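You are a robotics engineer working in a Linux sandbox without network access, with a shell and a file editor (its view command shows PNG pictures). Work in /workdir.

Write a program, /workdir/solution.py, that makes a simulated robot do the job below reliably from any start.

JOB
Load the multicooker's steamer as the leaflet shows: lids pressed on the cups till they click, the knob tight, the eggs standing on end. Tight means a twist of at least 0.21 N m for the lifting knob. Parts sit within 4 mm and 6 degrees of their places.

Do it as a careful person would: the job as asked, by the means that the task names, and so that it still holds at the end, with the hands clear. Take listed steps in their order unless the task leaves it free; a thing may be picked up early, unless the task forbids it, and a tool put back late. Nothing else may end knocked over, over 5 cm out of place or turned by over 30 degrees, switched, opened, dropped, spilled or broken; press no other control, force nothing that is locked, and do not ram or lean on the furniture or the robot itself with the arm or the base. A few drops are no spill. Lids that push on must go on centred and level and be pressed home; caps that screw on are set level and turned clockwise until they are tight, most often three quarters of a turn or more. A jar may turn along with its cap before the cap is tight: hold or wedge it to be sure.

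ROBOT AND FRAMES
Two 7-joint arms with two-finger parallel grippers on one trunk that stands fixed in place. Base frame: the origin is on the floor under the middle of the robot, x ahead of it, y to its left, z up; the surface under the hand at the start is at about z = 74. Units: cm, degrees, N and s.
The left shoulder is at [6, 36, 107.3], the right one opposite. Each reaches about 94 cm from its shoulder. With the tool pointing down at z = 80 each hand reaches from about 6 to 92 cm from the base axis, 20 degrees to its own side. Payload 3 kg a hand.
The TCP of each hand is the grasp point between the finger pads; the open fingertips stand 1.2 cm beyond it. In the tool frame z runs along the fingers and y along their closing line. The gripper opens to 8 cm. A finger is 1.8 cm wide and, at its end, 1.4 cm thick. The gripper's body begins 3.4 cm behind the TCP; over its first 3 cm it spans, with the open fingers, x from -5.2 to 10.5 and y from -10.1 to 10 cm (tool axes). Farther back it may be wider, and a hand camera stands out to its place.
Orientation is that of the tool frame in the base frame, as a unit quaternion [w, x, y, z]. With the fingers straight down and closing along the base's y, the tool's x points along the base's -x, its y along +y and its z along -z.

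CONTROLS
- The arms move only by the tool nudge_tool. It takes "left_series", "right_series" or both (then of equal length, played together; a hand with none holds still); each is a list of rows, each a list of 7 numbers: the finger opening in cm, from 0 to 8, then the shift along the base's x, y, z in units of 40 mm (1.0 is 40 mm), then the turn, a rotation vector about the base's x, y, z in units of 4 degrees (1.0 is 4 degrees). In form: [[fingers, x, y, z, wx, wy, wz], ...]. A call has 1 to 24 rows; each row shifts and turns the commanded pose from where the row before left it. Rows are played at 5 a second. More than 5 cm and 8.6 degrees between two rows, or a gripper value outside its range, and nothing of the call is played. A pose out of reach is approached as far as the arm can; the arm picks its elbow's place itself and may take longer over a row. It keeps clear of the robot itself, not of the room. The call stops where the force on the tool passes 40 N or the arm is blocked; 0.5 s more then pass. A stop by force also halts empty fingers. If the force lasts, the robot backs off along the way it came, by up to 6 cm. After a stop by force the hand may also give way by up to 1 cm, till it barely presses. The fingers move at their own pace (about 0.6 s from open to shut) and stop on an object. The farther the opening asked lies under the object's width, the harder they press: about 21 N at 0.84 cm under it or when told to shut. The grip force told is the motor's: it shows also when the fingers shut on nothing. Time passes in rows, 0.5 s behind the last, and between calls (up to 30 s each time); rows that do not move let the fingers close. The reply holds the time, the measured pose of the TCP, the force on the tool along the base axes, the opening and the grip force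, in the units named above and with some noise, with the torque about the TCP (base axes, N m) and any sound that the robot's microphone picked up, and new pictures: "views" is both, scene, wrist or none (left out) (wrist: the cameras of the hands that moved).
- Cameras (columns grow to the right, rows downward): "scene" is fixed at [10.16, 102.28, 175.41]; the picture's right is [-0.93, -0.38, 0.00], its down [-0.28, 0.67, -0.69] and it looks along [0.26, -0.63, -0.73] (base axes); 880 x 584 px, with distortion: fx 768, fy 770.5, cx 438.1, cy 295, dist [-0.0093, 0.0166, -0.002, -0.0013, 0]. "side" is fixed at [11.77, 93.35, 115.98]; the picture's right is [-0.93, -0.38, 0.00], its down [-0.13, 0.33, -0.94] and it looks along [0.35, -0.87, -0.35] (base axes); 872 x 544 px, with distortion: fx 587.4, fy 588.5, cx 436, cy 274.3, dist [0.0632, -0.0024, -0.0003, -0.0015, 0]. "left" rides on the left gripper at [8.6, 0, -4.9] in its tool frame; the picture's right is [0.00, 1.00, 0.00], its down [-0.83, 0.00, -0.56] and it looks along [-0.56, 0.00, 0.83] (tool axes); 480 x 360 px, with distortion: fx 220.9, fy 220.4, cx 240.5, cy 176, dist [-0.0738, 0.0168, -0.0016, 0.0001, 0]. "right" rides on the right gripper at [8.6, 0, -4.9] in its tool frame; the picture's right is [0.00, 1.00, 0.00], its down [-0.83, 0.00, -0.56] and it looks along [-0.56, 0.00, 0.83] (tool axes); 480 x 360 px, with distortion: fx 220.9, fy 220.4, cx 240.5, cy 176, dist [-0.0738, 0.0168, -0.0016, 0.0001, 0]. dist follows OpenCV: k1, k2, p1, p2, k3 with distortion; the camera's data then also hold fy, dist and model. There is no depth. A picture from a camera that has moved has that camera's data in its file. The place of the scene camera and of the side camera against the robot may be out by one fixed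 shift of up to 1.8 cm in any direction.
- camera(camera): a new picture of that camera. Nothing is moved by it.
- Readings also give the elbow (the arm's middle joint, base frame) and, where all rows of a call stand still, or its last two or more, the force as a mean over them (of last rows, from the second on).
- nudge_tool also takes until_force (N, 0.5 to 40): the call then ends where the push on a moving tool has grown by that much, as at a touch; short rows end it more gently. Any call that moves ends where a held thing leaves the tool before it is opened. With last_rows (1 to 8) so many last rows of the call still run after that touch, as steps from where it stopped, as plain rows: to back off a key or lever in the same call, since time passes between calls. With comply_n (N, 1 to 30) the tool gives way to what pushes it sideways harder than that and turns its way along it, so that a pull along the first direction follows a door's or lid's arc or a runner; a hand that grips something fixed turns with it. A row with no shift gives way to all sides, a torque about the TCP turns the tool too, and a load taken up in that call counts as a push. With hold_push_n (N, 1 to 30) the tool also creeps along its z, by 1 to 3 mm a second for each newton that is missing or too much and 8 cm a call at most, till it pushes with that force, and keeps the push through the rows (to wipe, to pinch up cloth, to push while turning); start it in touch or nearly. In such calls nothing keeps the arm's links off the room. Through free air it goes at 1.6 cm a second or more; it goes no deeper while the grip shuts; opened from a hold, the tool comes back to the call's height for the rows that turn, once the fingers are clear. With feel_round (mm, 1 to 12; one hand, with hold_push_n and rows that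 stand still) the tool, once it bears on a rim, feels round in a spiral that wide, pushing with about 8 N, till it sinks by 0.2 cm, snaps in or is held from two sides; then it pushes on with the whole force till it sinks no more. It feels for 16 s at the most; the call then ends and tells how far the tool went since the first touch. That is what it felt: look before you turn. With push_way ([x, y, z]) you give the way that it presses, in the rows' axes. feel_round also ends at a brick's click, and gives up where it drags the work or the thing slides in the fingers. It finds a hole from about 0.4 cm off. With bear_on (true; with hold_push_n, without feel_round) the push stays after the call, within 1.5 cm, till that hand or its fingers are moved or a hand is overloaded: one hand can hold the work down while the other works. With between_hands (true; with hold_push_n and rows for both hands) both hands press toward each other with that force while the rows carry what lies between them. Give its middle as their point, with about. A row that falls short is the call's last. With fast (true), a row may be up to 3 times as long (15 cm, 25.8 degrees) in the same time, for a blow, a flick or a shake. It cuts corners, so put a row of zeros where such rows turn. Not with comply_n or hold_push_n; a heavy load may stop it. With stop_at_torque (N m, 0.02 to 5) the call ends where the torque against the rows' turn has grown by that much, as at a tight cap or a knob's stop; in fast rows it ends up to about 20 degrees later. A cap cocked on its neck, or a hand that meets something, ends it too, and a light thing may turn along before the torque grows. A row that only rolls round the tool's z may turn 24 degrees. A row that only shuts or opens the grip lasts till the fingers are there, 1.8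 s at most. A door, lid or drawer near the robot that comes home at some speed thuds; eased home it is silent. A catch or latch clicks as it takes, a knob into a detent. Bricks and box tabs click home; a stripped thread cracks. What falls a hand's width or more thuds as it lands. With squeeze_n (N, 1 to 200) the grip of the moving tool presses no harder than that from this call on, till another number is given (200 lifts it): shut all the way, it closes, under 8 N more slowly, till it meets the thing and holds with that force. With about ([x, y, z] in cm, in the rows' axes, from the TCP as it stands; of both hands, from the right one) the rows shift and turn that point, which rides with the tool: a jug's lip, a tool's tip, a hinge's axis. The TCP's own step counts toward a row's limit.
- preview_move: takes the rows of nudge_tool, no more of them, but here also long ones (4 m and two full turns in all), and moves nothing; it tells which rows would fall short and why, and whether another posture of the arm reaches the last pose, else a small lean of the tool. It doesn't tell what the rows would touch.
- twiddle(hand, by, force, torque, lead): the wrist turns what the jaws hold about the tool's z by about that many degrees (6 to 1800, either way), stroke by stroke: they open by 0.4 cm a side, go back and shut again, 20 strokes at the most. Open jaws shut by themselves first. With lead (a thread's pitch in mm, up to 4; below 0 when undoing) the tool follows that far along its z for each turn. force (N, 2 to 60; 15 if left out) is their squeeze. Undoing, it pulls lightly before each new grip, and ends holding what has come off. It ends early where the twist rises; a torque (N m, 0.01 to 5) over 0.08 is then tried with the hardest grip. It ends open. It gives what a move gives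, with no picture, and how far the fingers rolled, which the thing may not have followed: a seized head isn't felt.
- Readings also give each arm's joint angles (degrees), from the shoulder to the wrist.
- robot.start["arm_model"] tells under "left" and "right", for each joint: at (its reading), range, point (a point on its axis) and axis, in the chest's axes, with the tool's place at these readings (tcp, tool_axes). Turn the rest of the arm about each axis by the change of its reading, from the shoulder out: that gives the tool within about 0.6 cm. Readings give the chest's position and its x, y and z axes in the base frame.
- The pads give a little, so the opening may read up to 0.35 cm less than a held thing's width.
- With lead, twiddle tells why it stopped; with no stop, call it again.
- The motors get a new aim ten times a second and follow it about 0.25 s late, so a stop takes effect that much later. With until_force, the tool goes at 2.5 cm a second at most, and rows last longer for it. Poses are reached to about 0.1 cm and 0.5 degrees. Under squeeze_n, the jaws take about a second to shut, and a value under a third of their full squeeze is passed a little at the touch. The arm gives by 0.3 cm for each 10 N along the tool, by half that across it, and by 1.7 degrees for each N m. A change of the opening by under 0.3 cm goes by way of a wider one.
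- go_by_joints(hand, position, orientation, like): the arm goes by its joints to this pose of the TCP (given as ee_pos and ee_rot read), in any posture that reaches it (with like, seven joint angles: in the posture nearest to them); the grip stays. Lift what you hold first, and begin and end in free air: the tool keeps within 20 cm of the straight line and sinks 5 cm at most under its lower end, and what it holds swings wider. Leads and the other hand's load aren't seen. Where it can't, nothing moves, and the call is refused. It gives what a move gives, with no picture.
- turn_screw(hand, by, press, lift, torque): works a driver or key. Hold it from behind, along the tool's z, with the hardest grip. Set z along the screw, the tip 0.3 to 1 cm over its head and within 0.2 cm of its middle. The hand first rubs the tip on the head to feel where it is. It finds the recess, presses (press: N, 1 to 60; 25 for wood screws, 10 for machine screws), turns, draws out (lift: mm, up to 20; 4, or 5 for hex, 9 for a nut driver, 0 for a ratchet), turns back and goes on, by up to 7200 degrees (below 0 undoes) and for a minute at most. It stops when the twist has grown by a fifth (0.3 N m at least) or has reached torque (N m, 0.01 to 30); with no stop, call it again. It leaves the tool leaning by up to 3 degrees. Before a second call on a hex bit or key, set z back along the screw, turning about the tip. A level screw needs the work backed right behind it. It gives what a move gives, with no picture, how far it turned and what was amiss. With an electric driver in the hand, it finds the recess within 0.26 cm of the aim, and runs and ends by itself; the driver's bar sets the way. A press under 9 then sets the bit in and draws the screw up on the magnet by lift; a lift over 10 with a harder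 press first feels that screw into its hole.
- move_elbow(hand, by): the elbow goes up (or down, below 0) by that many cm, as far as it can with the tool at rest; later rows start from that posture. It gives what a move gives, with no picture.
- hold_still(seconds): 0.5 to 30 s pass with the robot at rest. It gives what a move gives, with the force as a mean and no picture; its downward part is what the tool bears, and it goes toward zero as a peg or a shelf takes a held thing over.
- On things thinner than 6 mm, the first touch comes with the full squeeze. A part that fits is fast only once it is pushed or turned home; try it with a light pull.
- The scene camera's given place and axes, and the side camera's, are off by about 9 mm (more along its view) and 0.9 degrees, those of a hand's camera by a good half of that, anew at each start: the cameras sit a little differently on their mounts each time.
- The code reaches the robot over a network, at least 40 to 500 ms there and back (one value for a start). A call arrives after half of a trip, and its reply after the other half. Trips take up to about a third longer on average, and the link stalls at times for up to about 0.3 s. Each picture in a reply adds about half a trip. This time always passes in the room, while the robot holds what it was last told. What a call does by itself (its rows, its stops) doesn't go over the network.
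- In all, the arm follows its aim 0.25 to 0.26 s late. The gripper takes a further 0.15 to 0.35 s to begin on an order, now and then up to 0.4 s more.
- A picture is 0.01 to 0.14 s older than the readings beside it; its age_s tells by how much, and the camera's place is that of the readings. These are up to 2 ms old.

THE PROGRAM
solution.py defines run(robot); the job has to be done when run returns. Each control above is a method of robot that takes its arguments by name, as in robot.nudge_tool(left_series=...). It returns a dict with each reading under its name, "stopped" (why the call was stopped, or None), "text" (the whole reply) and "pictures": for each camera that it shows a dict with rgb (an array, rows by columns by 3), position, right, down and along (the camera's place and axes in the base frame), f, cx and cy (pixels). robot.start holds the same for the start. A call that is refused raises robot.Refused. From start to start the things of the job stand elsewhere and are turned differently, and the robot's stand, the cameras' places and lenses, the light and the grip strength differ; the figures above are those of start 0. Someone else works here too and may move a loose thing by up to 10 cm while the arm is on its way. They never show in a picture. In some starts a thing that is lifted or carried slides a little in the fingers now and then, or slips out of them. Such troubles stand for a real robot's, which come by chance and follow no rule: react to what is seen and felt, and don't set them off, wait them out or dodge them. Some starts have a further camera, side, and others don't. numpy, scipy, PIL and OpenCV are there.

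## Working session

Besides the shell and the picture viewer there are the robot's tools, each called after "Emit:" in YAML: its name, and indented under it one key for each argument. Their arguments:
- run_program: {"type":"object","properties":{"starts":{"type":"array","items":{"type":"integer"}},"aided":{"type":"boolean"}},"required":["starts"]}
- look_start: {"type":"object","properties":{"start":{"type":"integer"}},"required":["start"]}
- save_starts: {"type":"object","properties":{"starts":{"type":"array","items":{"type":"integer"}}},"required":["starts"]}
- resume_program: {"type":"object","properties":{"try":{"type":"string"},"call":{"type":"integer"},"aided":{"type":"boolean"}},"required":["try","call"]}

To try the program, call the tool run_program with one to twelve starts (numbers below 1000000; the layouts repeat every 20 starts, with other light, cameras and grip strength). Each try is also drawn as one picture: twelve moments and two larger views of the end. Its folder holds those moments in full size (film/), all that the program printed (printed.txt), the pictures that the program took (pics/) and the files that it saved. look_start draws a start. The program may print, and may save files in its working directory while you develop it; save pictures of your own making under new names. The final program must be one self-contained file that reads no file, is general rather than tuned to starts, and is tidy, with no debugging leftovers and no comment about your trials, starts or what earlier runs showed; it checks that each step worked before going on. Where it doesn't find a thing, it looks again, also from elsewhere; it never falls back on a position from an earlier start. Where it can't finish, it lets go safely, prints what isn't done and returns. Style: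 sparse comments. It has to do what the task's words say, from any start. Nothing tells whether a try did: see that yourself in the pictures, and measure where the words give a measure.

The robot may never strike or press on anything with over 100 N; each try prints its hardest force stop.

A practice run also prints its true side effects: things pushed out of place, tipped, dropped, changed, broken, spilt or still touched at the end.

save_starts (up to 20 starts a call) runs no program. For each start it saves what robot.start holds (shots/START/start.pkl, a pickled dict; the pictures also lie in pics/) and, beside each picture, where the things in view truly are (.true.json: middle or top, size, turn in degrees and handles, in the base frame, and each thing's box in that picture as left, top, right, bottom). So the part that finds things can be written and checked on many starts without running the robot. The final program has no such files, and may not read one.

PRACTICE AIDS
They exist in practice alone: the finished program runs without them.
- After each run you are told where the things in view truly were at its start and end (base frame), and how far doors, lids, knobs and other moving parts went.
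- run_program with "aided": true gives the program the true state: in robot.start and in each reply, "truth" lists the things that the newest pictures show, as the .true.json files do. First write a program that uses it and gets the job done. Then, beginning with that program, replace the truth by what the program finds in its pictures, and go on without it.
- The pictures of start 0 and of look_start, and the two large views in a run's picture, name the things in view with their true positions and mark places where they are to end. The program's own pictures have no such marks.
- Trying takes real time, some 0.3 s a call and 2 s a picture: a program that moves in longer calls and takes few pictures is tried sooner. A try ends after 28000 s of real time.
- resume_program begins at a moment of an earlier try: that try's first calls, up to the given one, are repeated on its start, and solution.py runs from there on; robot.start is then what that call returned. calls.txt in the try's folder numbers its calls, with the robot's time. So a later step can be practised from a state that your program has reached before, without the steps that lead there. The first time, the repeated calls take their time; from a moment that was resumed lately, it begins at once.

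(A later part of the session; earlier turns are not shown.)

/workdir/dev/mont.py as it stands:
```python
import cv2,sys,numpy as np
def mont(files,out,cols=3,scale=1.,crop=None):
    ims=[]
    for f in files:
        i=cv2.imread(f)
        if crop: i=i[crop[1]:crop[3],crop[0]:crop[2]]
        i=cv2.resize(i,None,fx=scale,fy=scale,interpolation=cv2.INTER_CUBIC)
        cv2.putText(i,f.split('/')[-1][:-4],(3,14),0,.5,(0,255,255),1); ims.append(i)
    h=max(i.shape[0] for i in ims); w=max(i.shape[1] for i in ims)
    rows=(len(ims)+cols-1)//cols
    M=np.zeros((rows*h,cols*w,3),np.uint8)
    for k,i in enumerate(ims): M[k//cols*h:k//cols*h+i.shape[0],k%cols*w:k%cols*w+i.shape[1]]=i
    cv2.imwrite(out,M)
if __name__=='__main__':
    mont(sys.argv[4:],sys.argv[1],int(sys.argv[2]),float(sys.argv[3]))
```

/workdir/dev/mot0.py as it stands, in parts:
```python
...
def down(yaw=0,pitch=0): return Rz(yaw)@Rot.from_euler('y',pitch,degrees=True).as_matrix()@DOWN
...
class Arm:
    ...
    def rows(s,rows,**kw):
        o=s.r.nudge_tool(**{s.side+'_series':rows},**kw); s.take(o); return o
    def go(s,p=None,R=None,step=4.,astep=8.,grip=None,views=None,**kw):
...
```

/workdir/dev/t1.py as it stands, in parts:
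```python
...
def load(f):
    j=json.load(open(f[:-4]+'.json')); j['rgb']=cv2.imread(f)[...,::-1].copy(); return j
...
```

View /workdir/view/a.png

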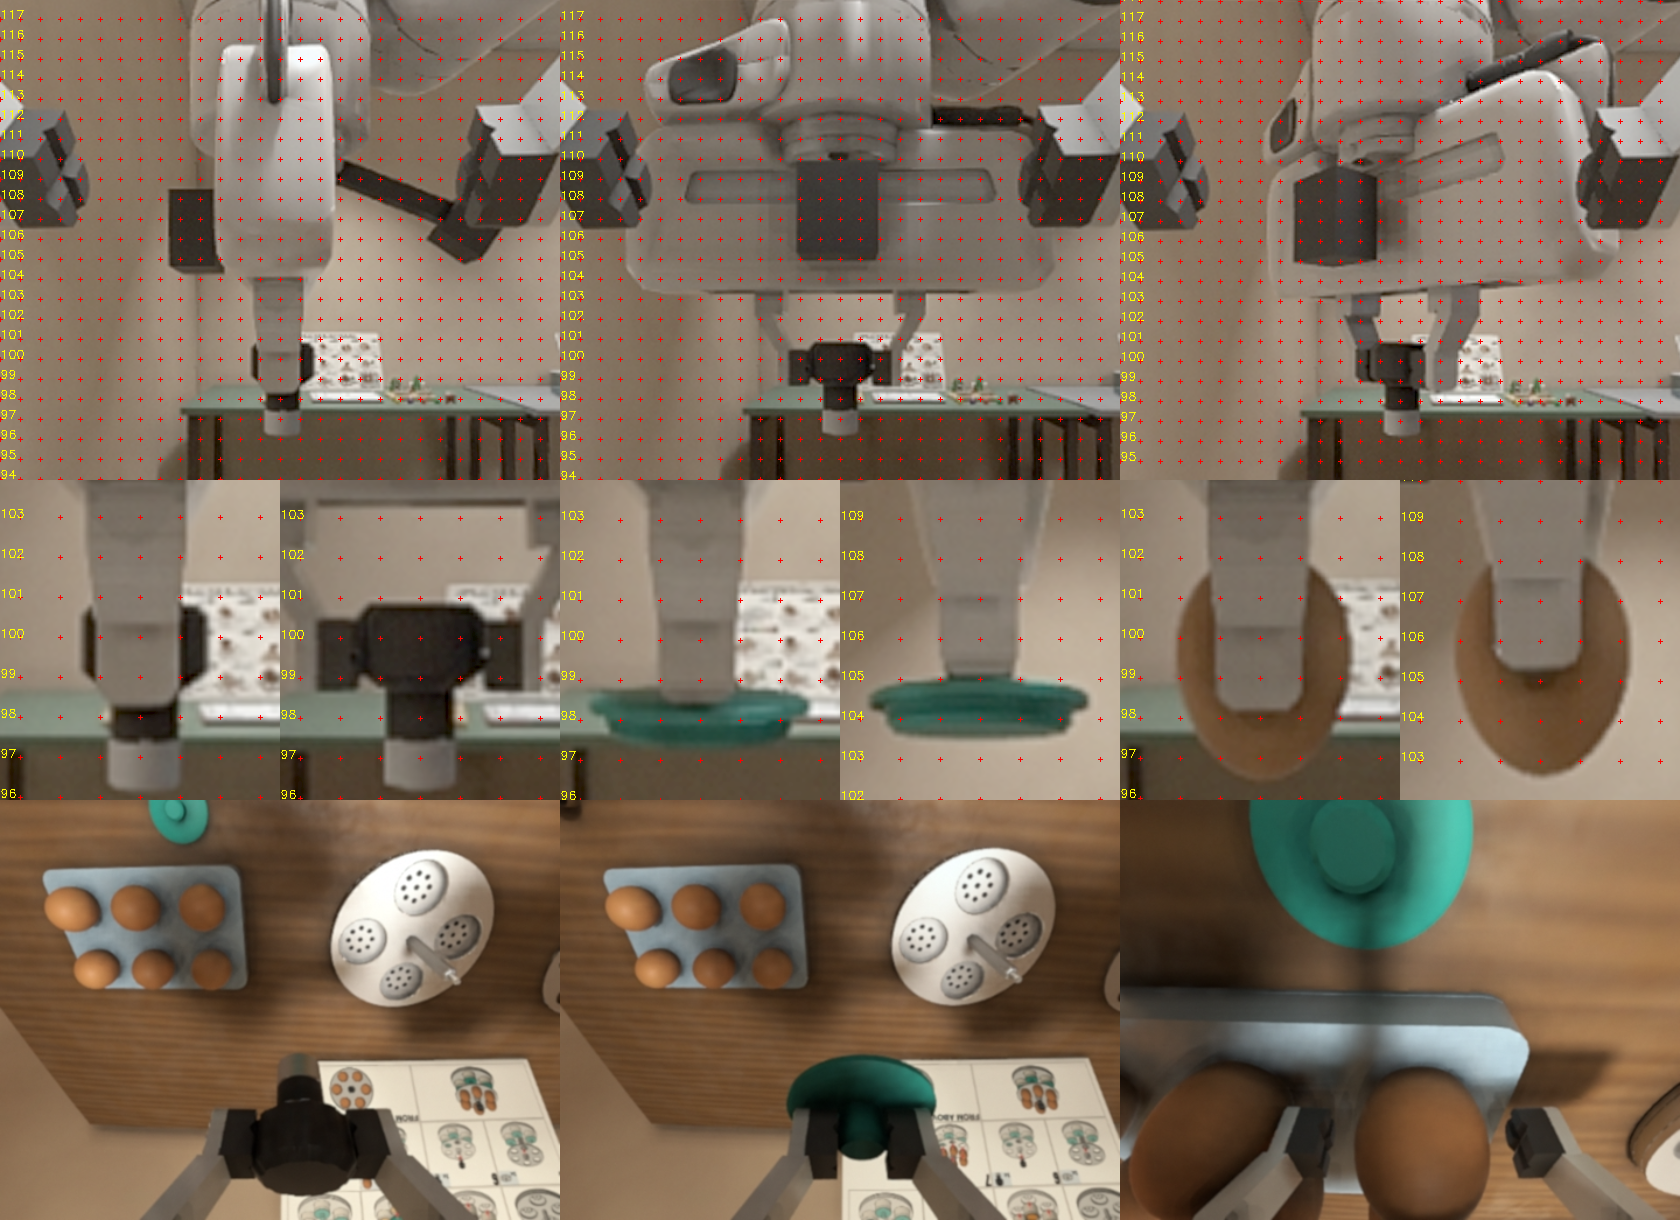

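```bash
cd /workdir
cat dev/mot0.py > solution.py; cat >> solution.py <<'E'
def run(robot):
    L=Arm(robot,'left'); R=Arm(robot,'right'); log=[]
    def rep(tag,A,o):
        s=A.side; print('##',tag,o[s+'_ee_pos'],o.get(s+'_mean force',o[s+'_force']),o[s+'_moment'],o[s+'_finger_gap'],o['stopped'],{k:v for k,v in o.items() if not k.startswith(('left_','right_','chest','left joints','right joints')) and k not in('text','pictures','truth','stopped')})
    def shot(A,tag):
        o=A.rows([[A.grip,0,0,0,0,0,0]]*2,views='wrist'); log.append((tag,A.side,o)); rep(tag,A,o)
    def pick(A,p,yaw,g,sq,up=94):
        A.go([*p[:2],min(up,86)],down(yaw),grip=g); A.go([*p[:2],p[2]+4],down(yaw)); A.go(p,down(yaw),step=1,until_force=8); shot(A,'at')
        A.grip=0; o=A.rows([[0,0,0,0,0,0,0]]*2,squeeze_n=sq); rep('shut',A,o)
        dz=A.p[2]-74; off=A.p[:2]-p[:2]; A.go([*p[:2],86],down(yaw)); return dz
    def put(A,p,yaw,g,f=4,rel=True,up=94,pre=1.5):
        A.go([*p[:2],max(up,p[2]+4)],down(yaw)); shot(A,'hover'); A.go([*p[:2],p[2]+pre],down(yaw)); A.go([*p[:2],p[2]+pre-.3],down(yaw)); shot(A,'pre'); o=A.go([*p[:2],p[2]-.5],down(yaw),step=.3,until_force=f); print('   want',np.round(p,2)); rep('touch',A,o)
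        if rel: free(A,g,up)
    def free(A,g,up=94):
        A.grip=g; A.rows([[g,0,0,0,0,0,0]]); A.go([*A.p[:2],max(up,A.p[2]+6)],A.R); shot(A,'after')
    B=np.array([49.82,4.05]); seat=lambda k:B+5.6*np.array([np.cos(np.radians(3.65+90*k)),np.sin(np.radians(3.65+90*k))])
    yaws=[-26,-56,-26,-56]
    L.go([45,25,95],down(0))
    for k,c in enumerate([(37.14,30.2),(29.74,19.47),(35.5,52.2),(32.17,40.76)]):
        dz=pick(L,np.array([*c,77.7]),[-30,-30,-60,-60][k],7.5,15)
        L.go([42,22,94],down(-30)); put(L,np.array([*seat(k),74.4+dz]),yaws[k],6.5)
    L.go([45,35,100],down(0)); R.go([42,-15,95],down(0))
    for k,c in enumerate([(37.29,-20.46),(26.5,-12.5),(28.9,-22.5),(29.5,4.5)]):
        dz=pick(R,np.array([*c,76.2]),45,4,30)
        R.go([40,-10,94],down(45)); put(R,np.array([*seat(k),78.1+dz]),[34,64,34,64][k],3,f=3,rel=False)
        if k<2:
            for i in range(14):
                o=R.rows([[0,0,0,-.08/4,0,0,0]]+[[0,0,0,0,0,0,0]]*2); rep('press',R,o)
                if o['right_force'][2]>30: break
        else:
            o=R.go(R.p-[0,0,1.5],step=.15,until_force=30); rep('press',R,o); print(o['text'])
        free(R,3)
    R.go([42,-30,100],down(0))
    dz=pick(L,np.array([54.47,47.02,80.2]),0,5,20); L.go([50,30,99],down(0)); put(L,np.array([*B,75.6+dz]),0,4,up=96,pre=10.5)
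    L.go([50,30,95],down(0))
    dz=pick(L,np.array([52.52,33.59,75.85]),0,5,40); L.go([52,30,95],down(0)); put(L,np.array([*B,82.4+dz]),-10,4,up=94,pre=3.6)
    L.go([45,35,100],down(0))
    dz=pick(R,np.array([35.77,-37.16,77.6]),0,5,20); R.go([42,-15,97],down(30)); put(R,np.array([*B,84.4+dz]),30,4,up=97,pre=1.8,rel=False)
    pickle.dump(log,open('log.pkl','wb'))
E
```

```text
(no output)
```

Emit:
run_program:
  starts: [0]
  aided: true

```text
start 0: the program ran to its end; ended at 342 s after 209 calls; force stops 0; side effects: st knob is still touched; picture: runs/006_start0/film.png
truly, at the start (base frame, cm): steamer base middle [49.8, 4.0, 79.7], turned -41.0 degrees; pudding cup middle [29.7, 19.4, 76.1], turned 39.0 degrees; pudding cup middle [35.5, 52.2, 76.1], turned -6.0 degrees; pudding cup middle [32.2, 40.8, 76.1], turned 28.0 degrees; pudding cup middle [37.2, 30.2, 76.1], turned -125.0 degrees; spacer sleeve middle [54.5, 47.0, 77.4], turned 78.0 degrees; egg rack middle [52.5, 33.6, 75.0], turned -91.0 degrees; brown egg middle [45.6, -18.7, 77.5], turned -91.0 degrees; brown egg middle [45.5, -25.5, 77.5], turned -91.0 degrees; brown egg middle [45.4, -32.3, 77.5], turned -91.0 degrees; brown egg middle [52.4, -18.8, 77.5], turned -91.0 degrees; brown egg middle [52.3, -25.6, 77.5], turned -91.0 degrees; brown egg middle [52.2, -32.4, 77.5], turned -91.0 degrees; cup lid middle [26.5, -12.5, 75.1], turned -19.0 degrees; cup lid middle [28.9, -22.5, 75.1], turned -120.0 degrees; cup lid middle [29.5, 4.5, 75.1], turned 147.0 degrees
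truly, at the end (base frame, cm): steamer base middle [49.8, 4.1, 79.7], turned -41.0 degrees; pudding cup middle [49.6, 9.7, 76.5], turned 14.0 degrees; pudding cup middle [44.2, 3.7, 76.5], turned 28.0 degrees; pudding cup middle [50.3, -1.5, 76.5], turned 32.0 degrees; pudding cup middle [55.4, 4.5, 76.5], turned -125.0 degrees; spacer sleeve middle [53.2, 12.2, 81.9], turned -8.0 degrees; egg rack middle [49.8, 4.0, 81.3], turned -101.0 degrees; brown egg middle [45.6, -18.7, 77.5], turned -91.0 degrees; brown egg middle [45.5, -25.5, 77.5], turned -91.0 degrees; brown egg middle [45.4, -32.3, 77.5], turned -91.0 degrees; brown egg middle [52.4, -18.8, 77.5], turned -91.0 degrees; brown egg middle [52.3, -25.6, 77.5], turned -91.0 degrees; brown egg middle [52.2, -32.4, 77.5], turned -91.0 degrees; cup lid middle [49.6, 9.7, 79.2], turned 1.0 degrees; cup lid middle [44.2, 3.7, 79.2], turned -132.0 degrees; cup lid middle [50.3, -1.5, 79.2], turned 166.0 degrees
  0.03] [-0.33  0.14  0.21] 311.2
## pre [49.77, 4.07, 87.64] [0.02, 0.15, -1.97] [0.01, -0.01, 0.01] 2.77 None {'clock': 312.4}
stopped stopped in row 8 (left hand): the force on the tool changed by as much as was asked; the commanded pose now lies on the row's line, as far along as the tool got
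left err [-0.01  0.01  2.04] [-0.34  0.03  0.21] 314.9
   want [49.82  4.05 84.31]
## touch [49.81, 4.06, 85.85] [-0.4, 0.5, -1.9] [0.01, -0.03, 0.02] 2.77 stopped in row 8 (left hand): the force on the tool changed by as much as was asked; the commanded pose now lies on the row's line, as far along as the tool got {'clock': 314.9, 'stopped in row 8 (left hand)': "the force on the tool changed by as much as was asked; the commanded pose now lies on the row's line, as far along as the tool got"}
left err [-0.02 -0.04  0.04] [0.12 0.1  0.  ] 317.8
## after [49.79, 4.14, 94.08] [0.13, -0.15, -0.09] [0.01, 0.0, -0.02] 3.99 None {'clock': 319.0}
left err [-0.04  0.05 -0.16] [0.34 0.23 0.23] 321.4
right err [-0.04  0.11 -0.02] [ 0.23  0.11 -0.23] 323.1
right err [ 0.07 -0.18  0.11] [-0.11 -0.23  0.34] 324.5
right err [ 0.02  0.14 -0.09] [ 0.    0.23 -0.11] 326.9
## at [35.79, -37.03, 77.51] [0.1, 0.11, -0.07] [0.01, 0.0, -0.01] 4.97 None {'clock': 328.1}
## shut [35.79, -37.03, 77.5] [-0.12, -0.08, 0.05] [-0.01, -0.01, 0.02] 3.12 None {'clock': 329.8}
right err [-0.06 -0.15 -0.03] [ 0.23 -0.11 -0.34] 332.0
right err [0.01 0.1  0.02] [-0.16 -0.28  0.45] 334.1
right err [-0.02  0.16  0.01] [-0.01  0.47 -0.02] 336.0
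## hover [49.82, 4.2, 96.98] [0.02, -0.05, -0.42] [-0.02, 0.0, 0.0] 3.11 None {'clock': 337.2}
right err [ 0.1  -0.08 -0.04] [ 0.14 -0.08 -0.02] 338.4
right err [-0.07  0.01 -0.02] [-0.3  -0.2  -0.02] 339.4
## pre [49.73, 4.07, 89.42] [0.26, 0.02, -0.1] [0.02, -0.02, -0.02] 3.11 None {'clock': 340.5}
stopped stopped in row 5 (right hand): the force on the tool changed by as much as was asked; the commanded pose now lies on the row's line, as far along as the tool got
right err [-0.01  0.04  1.41] [-0.47 -0.01 -0.13] 342.3
   want [49.82  4.05 87.9 ]
## touch [49.81, 4.09, 88.81] [0.6, -0.1, -0.5] [0.03, -0.01, 0.01] 3.11 stopped in row 5 (right hand): the force on the tool changed by as much as was asked; the commanded pose now lies on the row's line, as far along as the tool got {'clock': 342.3, 'stopped in row 5 (right hand)': "the force on the tool changed by as much as was asked; the commanded pose now lies on the row's line, as far along as the tool got"}
```

```bash
cd /workdir; grep -E "^## (touch|press|shut|pre )|want|sound" runs/006_start0/printed.txt | sed -e 's/the force on the tool changed by as much as was asked; the commanded pose now lies on the row.s line, as far along as the tool got/F/g' -e "s/, 'stopped in.*//" | cut -c1-170; grep -n "" runs/006_start0/calls.txt | tail -42 | awk '{printf "%s %s; ",$1,$2}'
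```

```text
## shut [37.16, 30.16, 77.69] [-0.09, -0.21, 0.04] [-0.02, 0.01, 0.02] 5.26 None {'clock': 11.2}
## pre [55.43, 4.46, 79.35] [-0.02, 0.34, -1.18] [0.01, -0.03, 0.01] 5.23 None {'clock': 21.1}
   want [55.41  4.41 78.09]
## touch [55.47, 4.39, 78.12] [-0.7, -0.2, -0.9] [0.02, -0.03, 0.0] 5.23 stopped in row 6 (left hand): F {'clock': 23.2
## shut [29.65, 19.44, 77.73] [-0.11, 0.04, 0.06] [0.0, 0.01, -0.03] 5.25 None {'clock': 40.2}
## pre [49.48, 9.59, 79.37] [-0.09, 0.26, -1.63] [-0.02, 0.0, 0.01] 5.25 None {'clock': 49.7}
   want [49.46  9.64 78.13]
## touch [49.47, 9.59, 79.32] [0.0, 0.6, 0.0] [0.02, -0.04, 0.03] 5.25 stopped in row 2 (left hand): F {'clock': 51.0
## shut [35.48, 52.18, 77.63] [0.13, -0.11, 0.07] [0.0, 0.01, 0.03] 5.26 None {'clock': 66.3}
## pre [44.21, 3.67, 79.2] [0.19, 0.1, -0.82] [0.0, -0.01, 0.03] 5.26 None {'clock': 77.0}
   want [44.23  3.69 78.03]
## touch [44.23, 3.64, 78.02] [0.2, -0.3, -0.2] [-0.02, -0.02, -0.02] 5.26 stopped in row 6 (left hand): F {'clock': 79.0
## shut [32.3, 40.84, 77.65] [0.07, 0.1, 0.04] [0.01, -0.04, -0.02] 5.28 None {'clock': 93.9}
## pre [50.2, -1.64, 79.3] [0.15, 0.24, -1.04] [-0.02, -0.01, 0.03] 5.28 None {'clock': 104.2}
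   want [50.18 -1.54 78.05]
## touch [50.19, -1.55, 78.1] [-0.4, -0.2, -0.7] [0.0, 0.0, -0.02] 5.28 stopped in row 6 (left hand): F {'clock': 106.2
## shut [37.35, -20.36, 76.74] [-0.2, -0.12, 0.25] [0.0, -0.02, -0.02] 1.67 None {'clock': 123.7}
## pre [55.38, 4.4, 82.0] [0.06, -0.12, -0.14] [-0.01, -0.03, -0.01] 1.67 None {'clock': 133.3}
   want [55.41  4.41 80.84]
## touch [55.34, 4.45, 80.81] [0.0, -1.1, -1.1] [0.03, -0.04, -0.01] 1.67 stopped in row 6 (right hand): F {'clock': 135.5, 'heard': 'snap'
## press [55.37, 4.47, 80.8] [0.37, -0.03, -0.53] [-0.01, 0.02, 0.02] 1.67 None {'clock': 136.8}
## press [55.39, 4.48, 80.79] [0.73, 0.19, 1.73] [0.03, 0.04, -0.02] 1.67 None {'clock': 138.2}
## press [55.38, 4.47, 80.79] [1.34, 0.62, 2.22] [-0.02, -0.02, 0.0] 1.67 None {'clock': 139.5}
## press [55.41, 4.5, 80.77] [1.82, 0.84, 4.39] [-0.02, 0.0, -0.01] 1.67 None {'clock': 140.8}
## press [55.41, 4.5, 80.76] [1.97, 0.57, 5.8] [-0.04, 0.0, -0.01] 1.67 None {'clock': 142.2}
## press [55.41, 4.5, 80.76] [0.89, -0.51, 8.52] [0.03, 0.04, 0.0] 1.67 None {'clock': 143.6}
## press [55.42, 4.51, 80.76] [0.32, -1.23, 10.66] [-0.03, 0.04, -0.03] 1.67 None {'clock': 145.0}
## press [55.42, 4.51, 80.76] [0.24, -0.8, 10.28] [0.01, 0.01, -0.02] 1.67 None {'clock': 146.3}
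## press [55.43, 4.52, 80.76] [-0.41, -1.55, 12.47] [-0.04, 0.01, 0.05] 1.67 None {'clock': 147.7}
## press [55.44, 4.52, 80.76] [-1.0, -2.34, 14.48] [-0.01, 0.07, -0.01] 1.67 None {'clock': 149.1}
## press [55.44, 4.54, 80.73] [-1.7, -2.83, 16.47] [-0.04, 0.03, 0.01] 1.67 None {'clock': 150.4}
## press [55.45, 4.54, 80.73] [-1.53, -2.99, 16.44] [-0.06, 0.04, 0.01] 1.67 None {'clock': 151.8}
## press [55.45, 4.55, 80.73] [-0.43, -2.5, 17.67] [-0.01, -0.02, 0.02] 1.67 None {'clock': 153.1}
## press [55.45, 4.56, 80.73] [-0.93, -2.7, 19.2] [-0.04, -0.02, 0.03] 1.67 None {'clock': 154.5}
## shut [26.48, -12.45, 76.31] [0.0, 0.01, 0.27] [0.02, -0.04, -0.02] 1.64 None {'clock': 168.4}
## pre [49.48, 9.57, 81.59] [0.18, 0.3, -0.3] [0.04, -0.04, 0.01] 1.64 None {'clock': 178.5}
   want [49.46  9.64 80.41]
## touch [49.51, 9.67, 80.19] [-0.4, 0.6, -1.1] [0.02, 0.0, -0.01] 1.64 stopped in row 6 (right hand): F {'clock': 180.7, 'heard': 'snap'
## press [49.53, 9.68, 80.18] [-0.53, 0.22, -1.28] [0.01, 0.01, -0.03] 1.64 None {'clock': 182.0}
## press [49.53, 9.68, 80.18] [0.3, 0.07, 0.03] [0.02, 0.05, 0.0] 1.64 None {'clock': 183.3}
## press [49.53, 9.69, 80.18] [-0.15, -0.28, 2.46] [0.01, 0.01, -0.01] 1.64 None {'clock': 184.7}
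## press [49.54, 9.69, 80.18] [-0.85, -0.89, 4.42] [0.02, 0.04, 0.03] 1.64 None {'clock': 186.0}
## press [49.55, 9.7, 80.18] [-1.51, -1.77, 7.04] [-0.02, 0.05, 0.03] 1.64 None {'clock': 187.4}
## press [49.55, 9.71, 80.18] [-1.45, -1.49, 6.76] [0.01, 0.04, 0.01] 1.64 None {'clock': 188.7}
## press [49.59, 9.74, 80.17] [-2.13, -2.4, 9.22] [-0.01, 0.06, 0.01] 1.64 None {'clock': 190.0}
## press [49.6, 9.74, 80.17] [-2.71, -1.28, 10.4] [-0.01, 0.07, -0.03] 1.64 None {'clock': 191.4}
## press [49.61, 9.75, 80.17] [-3.7, -2.26, 13.08] [-0.05, 0.14, -0.01] 1.64 None {'clock': 192.8}
## press [49.61, 9.76, 80.17] [-2.05, -0.9, 13.94] [-0.07, 0.09, -0.01] 1.64 None {'clock': 194.2}
## press [49.62, 9.77, 80.17] [-4.66, -3.37, 17.27] [-0.03, 0.13, -0.05] 1.64 None {'clock': 195.5}
## press [49.63, 9.77, 80.17] [-4.53, -2.98, 16.93] [-0.04, 0.07, -0.01] 1.64 None {'clock': 196.8}
## press [49.63, 9.77, 80.17] [-3.09, -2.91, 18.72] [-0.04, 0.11, -0.01] 1.64 None {'clock': 198.3}
## press [49.63, 9.78, 80.16] [-3.51, -3.44, 21.05] [-0.02, 0.1, -0.01] 1.64 None {'clock': 199.6}
## shut [28.94, -22.45, 76.19] [0.24, -0.15, 1.14] [0.04, -0.01, 0.01] 1.64 None {'clock': 214.9}
## pre [44.16, 3.67, 81.52] [0.02, -0.25, -0.03] [0.02, 0.01, 0.03] 1.64 None {'clock': 225.8}
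   want [44.23  3.69 80.29]
## touch [44.19, 3.69, 80.28] [1.5, 2.3, -2.2] [0.1, -0.1, 0.01] 1.64 stopped in row 6 (right hand): F {'clock': 228.0, 'heard': 'snap'
## press [44.27, 3.71, 80.2] [0.5, -0.3, 3.2] [-0.03, 0.01, -0.03] 1.64 stopped in row 10 (right hand): F {'clock': 230.9
## shut [29.48, 4.41, 76.22] [0.29, 0.12, 0.58] [0.02, 0.01, 0.01] 1.68 None {'clock': 243.0}
## pre [50.13, -1.59, 81.51] [-0.31, 0.17, -0.26] [0.02, 0.0, 0.05] 1.68 None {'clock': 252.6}
   want [50.18 -1.54 80.32]
## touch [50.21, -1.57, 80.22] [0.3, -0.1, -0.2] [0.01, 0.0, 0.01] 1.68 stopped in row 6 (right hand): F {'clock': 254.8, 'heard': 'snap'
## press [50.26, -1.54, 80.21] [-1.9, -1.0, 3.6] [-0.02, 0.01, 0.03] 1.68 stopped in row 10 (right hand): F {'clock': 257.5
## shut [54.5, 47.08, 80.28] [0.0, -0.15, 0.15] [0.01, 0.01, -0.01] 2.39 None {'clock': 272.5}
## pre [49.82, 4.03, 92.06] [-0.04, 0.08, -0.15] [0.02, -0.01, 0.01] 0.02 None {'clock': 282.0}
   want [49.82  4.05 81.88]
## touch [49.86, 3.99, 86.67] [1.0, -1.2, 0.5] [-0.01, -0.01, -0.01] 0.02 stopped in row 20 (left hand): F {'clock': 286.9
## shut [52.57, 33.64, 75.91] [-0.07, 0.11, -0.04] [-0.05, 0.06, 0.05] 2.77 None {'clock': 302.8}
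## pre [49.77, 4.07, 87.64] [0.02, 0.15, -1.97] [0.01, -0.01, 0.01] 2.77 None {'clock': 312.4}
   want [49.82  4.05 84.31]
## touch [49.81, 4.06, 85.85] [-0.4, 0.5, -1.9] [0.01, -0.03, 0.02] 2.77 stopped in row 8 (left hand): F {'clock': 314.9
## shut [35.79, -37.03, 77.5] [-0.12, -0.08, 0.05] [-0.01, -0.01, 0.02] 3.12 None {'clock': 329.8}
## pre [49.73, 4.07, 89.42] [0.26, 0.02, -0.1] [0.02, -0.02, -0.02] 3.11 None {'clock': 340.5}
   want [49.82  4.05 87.9 ]
## touch [49.81, 4.09, 88.81] [0.6, -0.1, -0.5] [0.03, -0.01, 0.01] 3.11 stopped in row 5 (right hand): F {'clock': 342.3
168:168 273.6; 169:169 274.6; 170:170 277.8; 171:171 278.9; 172:172 279.9; 173:173 280.9; 174:174 282.0; 175:175 286.9; 176:176 288.2; 177:177 289.6; 178:178 290.7; 179:179 293.7; 180:180 295.8; 181:181 296.9; 182:182 299.5; 183:183 300.6; 184:184 302.8; 185:185 304.1; 186:186 305.5; 187:187 307.8; 188:188 309.0; 189:189 310.2; 190:190 311.2; 191:191 312.4; 192:192 314.9; 193:193 316.4; 194:194 317.8; 195:195 319.0; 196:196 321.4; 197:197 323.1; 198:198 324.5; 199:199 326.9; 200:200 328.1; 201:201 329.8; 202:202 332.0; 203:203 334.1; 204:204 336.0; 205:205 337.2; 206:206 338.4; 207:207 339.4; 208:208 340.5; 209:209 342.3; 
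```

View /workdir/runs/006_start0/film.png

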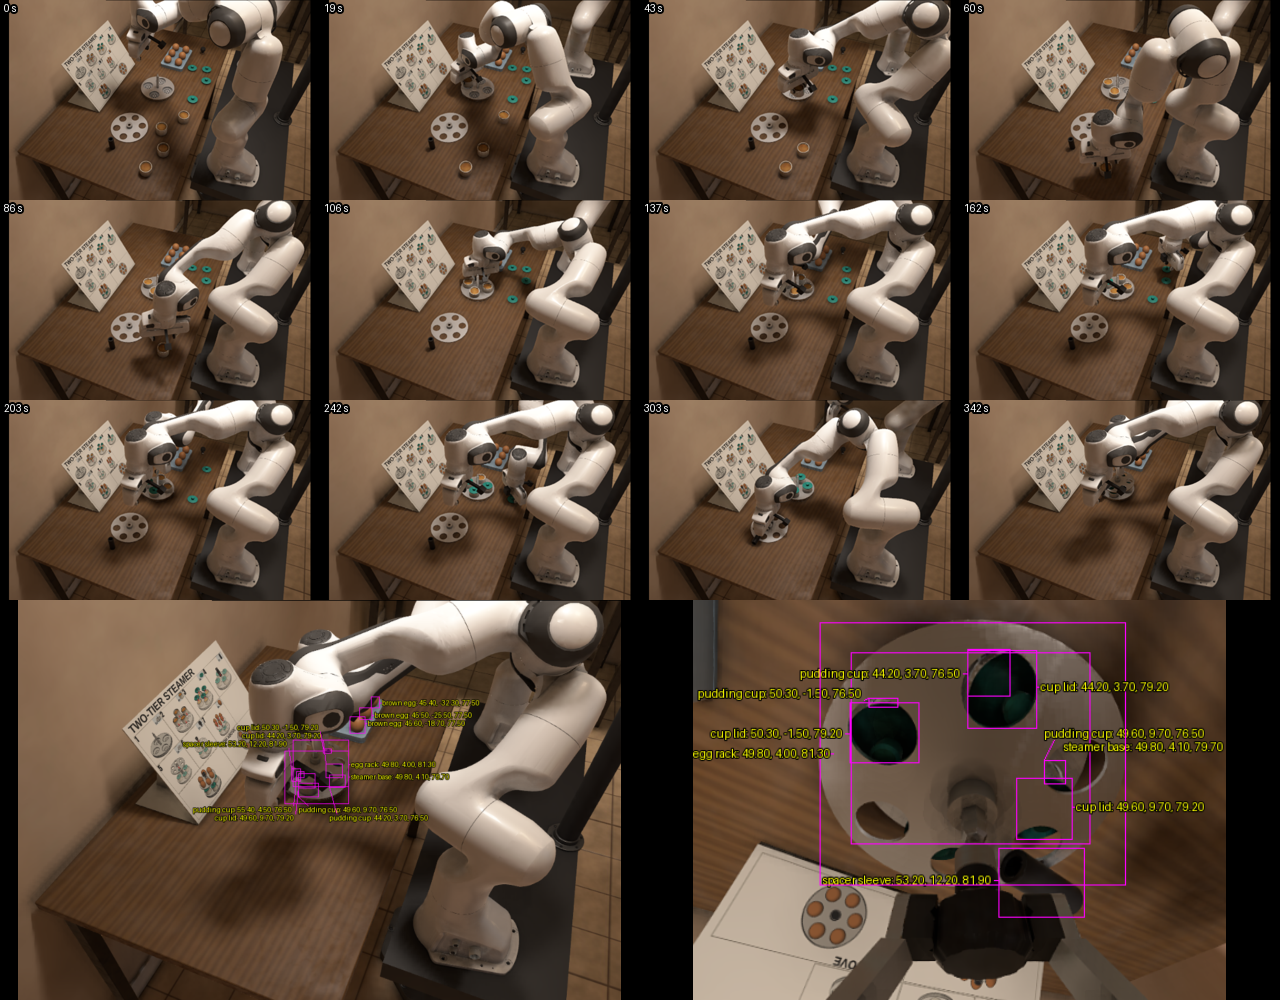

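```bash
cd /workdir; grep -n "" runs/006_start0/printed.txt | sed -n '/clock.: 271/,/clock.: 282/p' | cut -c1-250;  grep -A22 "'clock': 230.9" runs/006_start0/printed.txt | grep -v "^left\|^chest" | cut -c1-300 | tail -14; cat > dev/t3.py <<'E'
import sys; sys.path.insert(0,'dev')
from meas import *
log=pickle.load(open('runs/006_start0/log.pkl','rb'))
import os; os.makedirs('data/b',exist_ok=True)
for i,(t,h,o) in enumerate(log):
    cv2.imwrite(f'data/b/{i:02d}{t}.png',o['pictures'][h]['rgb'][...,::-1])
E
python3 dev/t3.py; python3 dev/mont.py view/a.png 4 1 data/b/{00,05,06,16,17,18,32,33,34,37,38,42}*.png
```

```text
## press [44.27, 3.71, 80.2] [0.5, -0.3, 3.2] [-0.03, 0.01, -0.03] 1.64 stopped in row 10 (right hand): the force on the tool changed by as much as was asked; the commanded pose now lies on the row's line, as far along as the tool got {'clock': 230.9, 'stopped in row 10 (right hand)': "the force on 
clock: 230.9
right_ee_pos: [44.27, 3.71, 80.2]
right_ee_rot: [0.002, -0.295, 0.956, 0.001]
right_force: [0.5, -0.3, 3.2]
right_moment: [-0.03, 0.01, -0.03]
right_finger_gap: 1.64
right_grasp_force: 20.6
right_joint angles: [6.6, 34.9, 37.1, 124.0, -39.2, 33.0, 38.4]
right_elbow: [28.83, -28.53, 129.48]
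right joints allow a turn about the tool's z of: [140.0, -260.0]
stopped in row 10 (right hand): the force on the tool changed by as much as was asked; the commanded pose now lies on the row's line, as far along as the tool got
right err [-0.03 -0.1  -0.08] [-0.03  0.11  0.  ] 233.7
```

View /workdir/view/a.png

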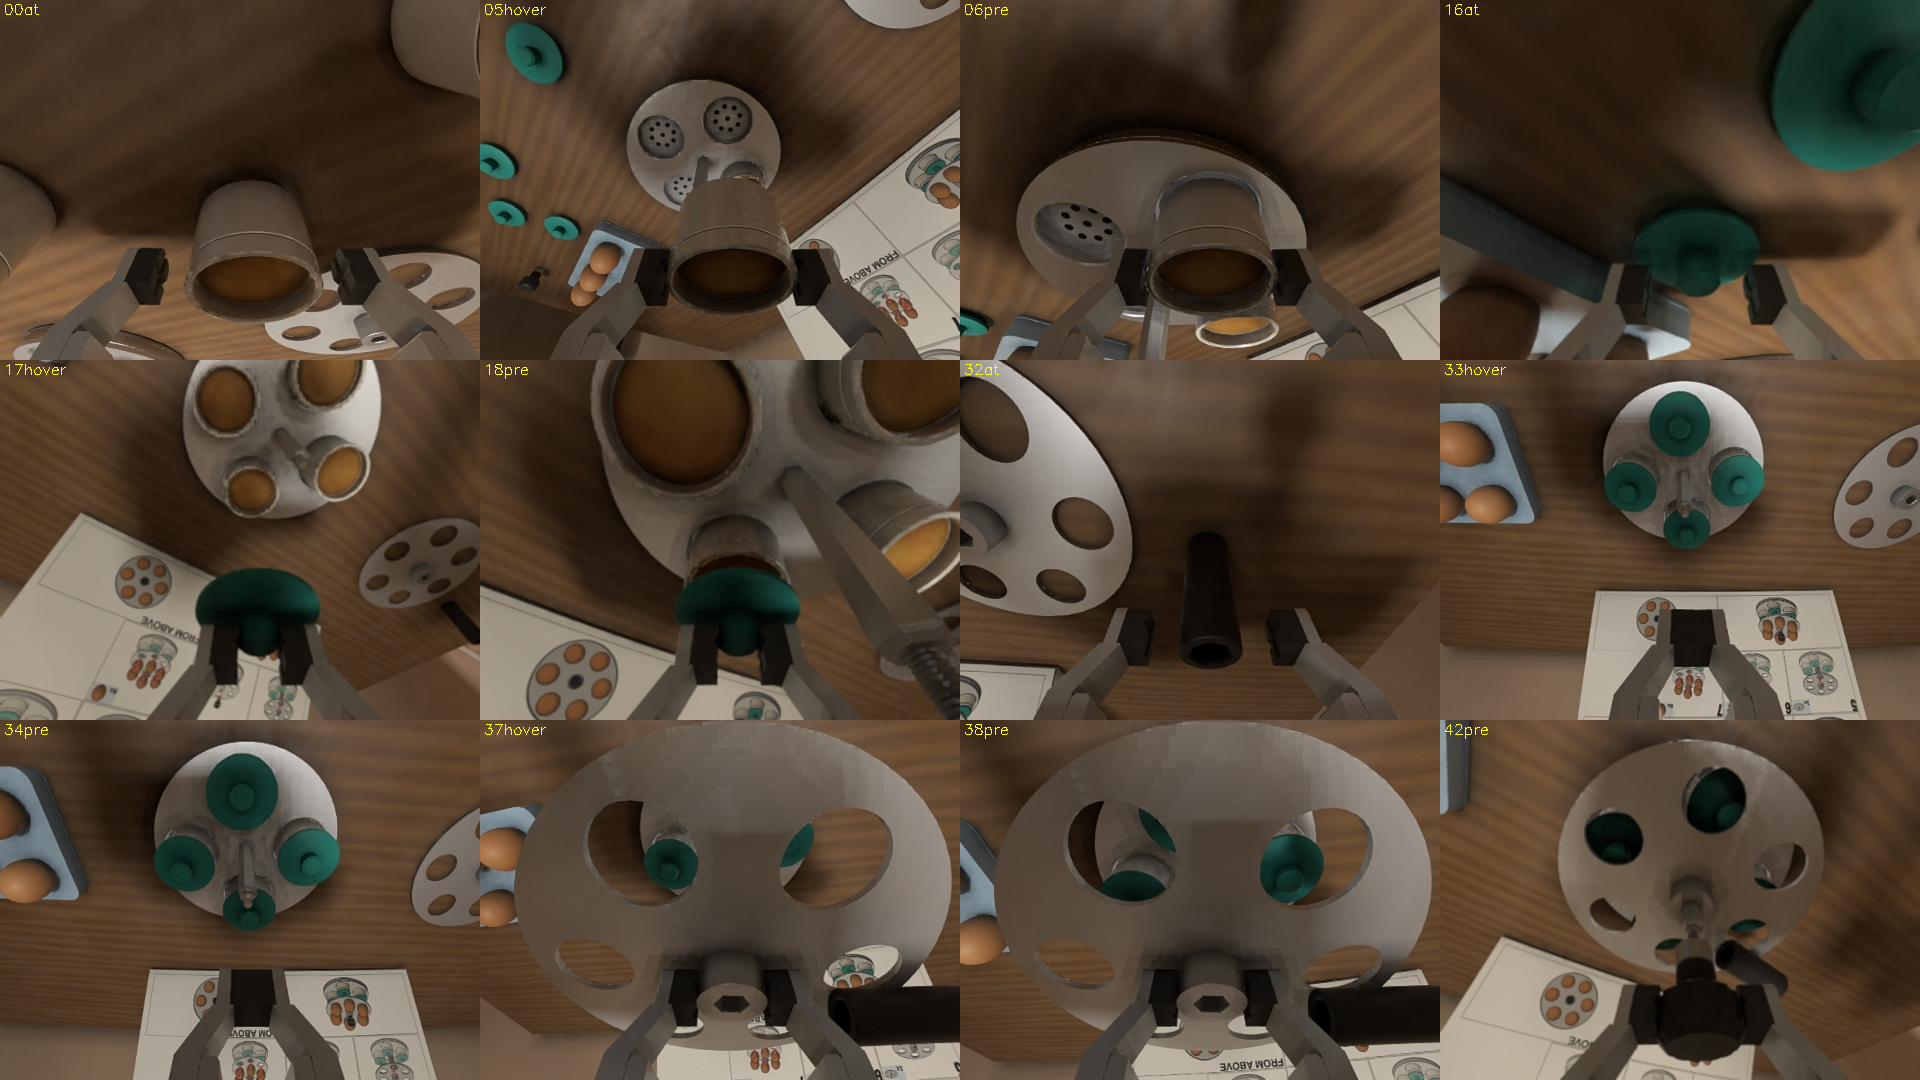

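```bash
cd /workdir; awk '/## shut \[54.5/,/## hover/' runs/006_start0/printed.txt | cut -c1-300; grep -v "^##\|err\|want\|^right_\|^left_\|^chest" runs/006_start0/printed.txt | sort | uniq -c | cut -c1-200; cat runs/006_start0/calls.txt | sed -n 165,172p
```

```text
## shut [54.5, 47.08, 80.28] [0.0, -0.15, 0.15] [0.01, 0.01, -0.01] 2.39 None {'clock': 272.5}
left err [ 0.06  0.01 -0.07] [-0.23  0.   -0.34] 273.6
stopped stopped in row 2 (left hand): the held thing left the tool; the commanded pose is now the measured one
left err [  4.27  16.77 -12.81] [-0.23  0.    0.23] 274.6
left err [ 0.1   0.1  -0.14] [-0.34  0.    0.11] 277.8
## hover [49.93, 4.18, 95.86] [-0.1, -0.14, 0.31] [-0.02, -0.01, -0.01] 0.02 None {'clock': 278.9}
      1 clock: 230.9
      1 clock: 257.5
      1 right joints allow a turn about the tool's z of: [140.0, -260.0]
      1 right joints allow a turn about the tool's z of: [180.0, -220.0]
      2 stopped in row 10 (right hand): the force on the tool changed by as much as was asked; the commanded pose now lies on the row's line, as far along as the tool got
      2 stopped stopped in row 10 (right hand): the force on the tool changed by as much as was asked; the commanded pose now lies on the row's line, as far along as the tool got
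      1 stopped stopped in row 2 (left hand): the force on the tool changed by as much as was asked; the commanded pose now lies on the row's line, as far along as the tool got
      1 stopped stopped in row 2 (left hand): the held thing left the tool; the commanded pose is now the measured one
      1 stopped stopped in row 20 (left hand): the force on the tool changed by as much as was asked; the commanded pose now lies on the row's line, as far along as the tool got
      3 stopped stopped in row 5 (right hand): the force on the tool changed by as much as was asked; the commanded pose now lies on the row's line, as far along as the tool got
      3 stopped stopped in row 6 (left hand): the force on the tool changed by as much as was asked; the commanded pose now lies on the row's line, as far along as the tool got
      4 stopped stopped in row 6 (right hand): the force on the tool changed by as much as was asked; the commanded pose now lies on the row's line, as far along as the tool got
      1 stopped stopped in row 8 (left hand): the force on the tool changed by as much as was asked; the commanded pose now lies on the row's line, as far along as the tool got
165 269.7 s nudge_tool
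166 270.9 s nudge_tool
167 272.5 s nudge_tool
168 273.6 s nudge_tool
169 274.6 s nudge_tool
170 277.8 s nudge_tool
171 278.9 s nudge_tool
172 279.9 s nudge_tool
```

```bash
cd /workdir; cat dev/mot0.py > solution.py; cat >> solution.py <<'E'
def run(robot):
    L=Arm(robot,'left'); R=Arm(robot,'right'); log=[]
    def rep(tag,A,o):
        s=A.side; print('##',tag,o[s+'_ee_pos'],o.get(s+'_mean force',o[s+'_force']),o[s+'_moment'],o[s+'_finger_gap'],o[s+'_grasp_force'],(o['stopped'] or '')[:70],o.get('heard'),o['clock'],[(t['centre'],t['tilt']) for t in o.get('truth',[]) if 'sleeve' in t['name']])
    def shot(A,tag):
        o=A.rows([[A.grip,0,0,0,0,0,0]]*2,views='wrist'); log.append((tag,A.side,o)); rep(tag,A,o)
    L.grip=0
    shot(L,'shut')
    for z in (82,84,86,88,90,92):
        o=L.go([54.47,47.02,z],down(0),views='wrist'); rep('up',L,o)
    for y in (42,36,30,24,18):
        o=L.go([54.47,y,92],down(0),views='wrist'); rep('side',L,o)
E
```

```text
(no output)
```

Emit:
resume_program:
  try: "runs/006_start0"
  call: 167
  aided: true

```text
start 0: the program ran to its end; ended at 285 s after 12 calls; force stops 0; side effects: none; picture: runs/007_start0/film.png
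truly, at the start (base frame, cm): steamer base middle [49.8, 4.0, 79.7], turned -41.0 degrees; pudding cup middle [29.7, 19.4, 76.1], turned 39.0 degrees; pudding cup middle [35.5, 52.2, 76.1], turned -6.0 degrees; pudding cup middle [32.2, 40.8, 76.1], turned 28.0 degrees; pudding cup middle [37.2, 30.2, 76.1], turned -125.0 degrees; spacer sleeve middle [54.5, 47.0, 77.4], turned 78.0 degrees; egg rack middle [52.5, 33.6, 75.0], turned -91.0 degrees; brown egg middle [45.6, -18.7, 77.5], turned -91.0 degrees; brown egg middle [45.5, -25.5, 77.5], turned -91.0 degrees; brown egg middle [45.4, -32.3, 77.5], turned -91.0 degrees; brown egg middle [52.4, -18.8, 77.5], turned -91.0 degrees; brown egg middle [52.3, -25.6, 77.5], turned -91.0 degrees; brown egg middle [52.2, -32.4, 77.5], turned -91.0 degrees; cup lid middle [26.5, -12.5, 75.1], turned -19.0 degrees; cup lid middle [28.9, -22.5, 75.1], turned -120.0 degrees; cup lid middle [29.5, 4.5, 75.1], turned 147.0 degrees
truly, at the end (base frame, cm): steamer base middle [49.9, 4.1, 79.7], turned -41.0 degrees; pudding cup middle [49.6, 9.7, 76.5], turned 14.0 degrees; pudding cup middle [44.3, 3.7, 76.5], turned 28.0 degrees; pudding cup middle [50.2, -1.5, 76.5], turned 32.0 degrees; pudding cup middle [55.4, 4.5, 76.5], turned -125.0 degrees; spacer sleeve middle [56.2, 51.4, 75.3], turned 157.0 degrees; egg rack middle [52.5, 33.6, 75.0], turned -91.0 degrees; brown egg middle [45.6, -18.7, 77.5], turned -91.0 degrees; brown egg middle [45.5, -25.5, 77.5], turned -91.0 degrees; brown egg middle [45.4, -32.3, 77.5], turned -91.0 degrees; brown egg middle [52.4, -18.8, 77.5], turned -91.0 degrees; brown egg middle [52.3, -25.6, 77.5], turned -91.0 degrees; brown egg middle [52.2, -32.4, 77.5], turned -91.0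 degrees; cup lid middle [49.6, 9.7, 79.2], turned 0.0 degrees; cup lid middle [44.3, 3.7, 79.2], turned -131.0 degrees; cup lid middle [50.2, -1.5, 79.2], turned 166.0 degrees
## shut [54.52, 47.16, 80.27] [0.06, 0.09, 0.2] [-0.01, 0.0, -0.02] 2.4 21.1  None 272.3 [([54.5, 47.1, 77.4], 1)]
left err [-0.02  0.    0.  ] [0.11 0.   0.11] 273.4
## up [54.45, 47.02, 82.0] [-0.1, -0.6, 0.5] [0.0, 0.02, -0.01] 2.4 20.8  None 273.4 [([54.4, 47.0, 79.1], 1)]
left err [-0.02  0.06  0.03] [0.11 0.   0.11] 274.4
## up [54.45, 47.08, 84.03] [-0.4, 0.4, -0.4] [0.02, 0.02, 0.01] 0.63 0.0  None 274.4 [([55.2, 48.9, 77.7], 26)]
stopped stopped in row 1 (left hand): the held thing left the tool; the commanded pose is now the measured one
left err [-0.02  0.02 -1.83] [-0.23 -0.11 -0.34] 275.5
## up [54.45, 47.04, 84.17] [-1.0, -0.3, 1.2] [0.02, 0.02, 0.01] 0.0 15.9 stopped in row 1 (left hand): the held thing left the tool; the comman None 275.5 [([56.2, 51.4, 75.3], 90)]
left err [ 0.02  0.03 -0.02] [0.23 0.23 0.23] 276.5
## up [54.49, 47.05, 87.98] [-0.4, -0.1, -0.2] [-0.02, -0.02, -0.01] 0.0 16.6  None 276.5 [([56.2, 51.4, 75.3], 90)]
left err [ 0.01  0.03 -0.03] [-0.34 -0.11 -0.34] 277.6
## up [54.48, 47.05, 89.97] [-0.5, 0.6, -0.5] [-0.03, 0.0, 0.02] 0.0 16.5  None 277.6 [([56.2, 51.4, 75.3], 90)]
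left err [-0.03 -0.09  0.  ] [0.23 0.11 0.23] 278.7
## up [54.44, 46.93, 92.0] [1.0, -0.8, -1.1] [-0.01, 0.01, -0.03] 0.0 16.6  None 278.7 [([56.2, 51.4, 75.3], 90)]
left err [-0.01  0.06 -0.03] [0.11 0.23 0.11] 280.0
## side [54.46, 42.06, 91.97] [-0.6, 0.1, 0.2] [-0.05, -0.01, 0.0] 0.0 16.4  None 280.0 [([56.2, 51.4, 75.3], 90)]
left err [ 0.06 -0.06  0.04] [-0.34 -0.46 -0.11] 281.2
## side [54.53, 35.94, 92.04] [0.1, 0.6, -0.3] [-0.03, -0.01, -0.01] 0.0 16.5  None 281.2 [([56.2, 51.4, 75.3], 90)]
left err [-0.08  0.03  0.11] [ 0.11  0.23 -0.23] 282.4
## side [54.39, 30.03, 92.11] [0.1, 1.0, 0.1] [0.0, -0.02, 0.01] 0.0 16.2  None 282.4 [([56.2, 51.4, 75.3], 90)]
left err [-0.01  0.05 -0.06] [-0.34  0.    0.23] 283.7
## side [54.46, 24.05, 91.94] [-0.6, 0.0, -0.5] [-0.01, 0.0, 0.0] 0.0 16.4  None 283.7 [([56.2, 51.4, 75.3], 90)]
left err [ 0.01 -0.04 -0.08] [ 0.34 -0.11  0.23] 284.9
## side [54.48, 17.96, 91.92] [0.7, 1.2, 0.1] [-0.05, 0.02, -0.01] 0.0 16.6  None 284.9 [([56.2, 51.4, 75.3], 90)]
```

```bash
cd /workdir; cat dev/mot0.py > solution.py; cat >> solution.py <<'E'
def run(robot):
    L=Arm(robot,'left'); R=Arm(robot,'right'); log=[]
    def rep(tag,A,o):
        s=A.side; print('##',tag,o[s+'_ee_pos'],o.get(s+'_mean force',o[s+'_force']),o[s+'_moment'],o[s+'_finger_gap'],o[s+'_grasp_force'],(o['stopped'] or '')[:70],o.get('heard'),o['clock'],[(t['centre'],t['tilt']) for t in o.get('truth',[]) if 'sleeve' in t['name']])
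    L.grip=5
    L.go([54.47,47.02,79],down(0)); L.grip=0
    o=L.rows([[0,0,0,0,0,0,0]]*2,squeeze_n=200,views='wrist'); rep('shut',L,o)
    for z in (80,81,82,83,84,86,88,90,92):
        o=L.go([54.47,47.02,z],down(0),views='wrist'); rep('up',L,o)
    for y in (42,36,30,24,18):
        o=L.go([54.47,y,92],down(0),views='wrist'); rep('side',L,o)
E
```

```text
(no output)
```

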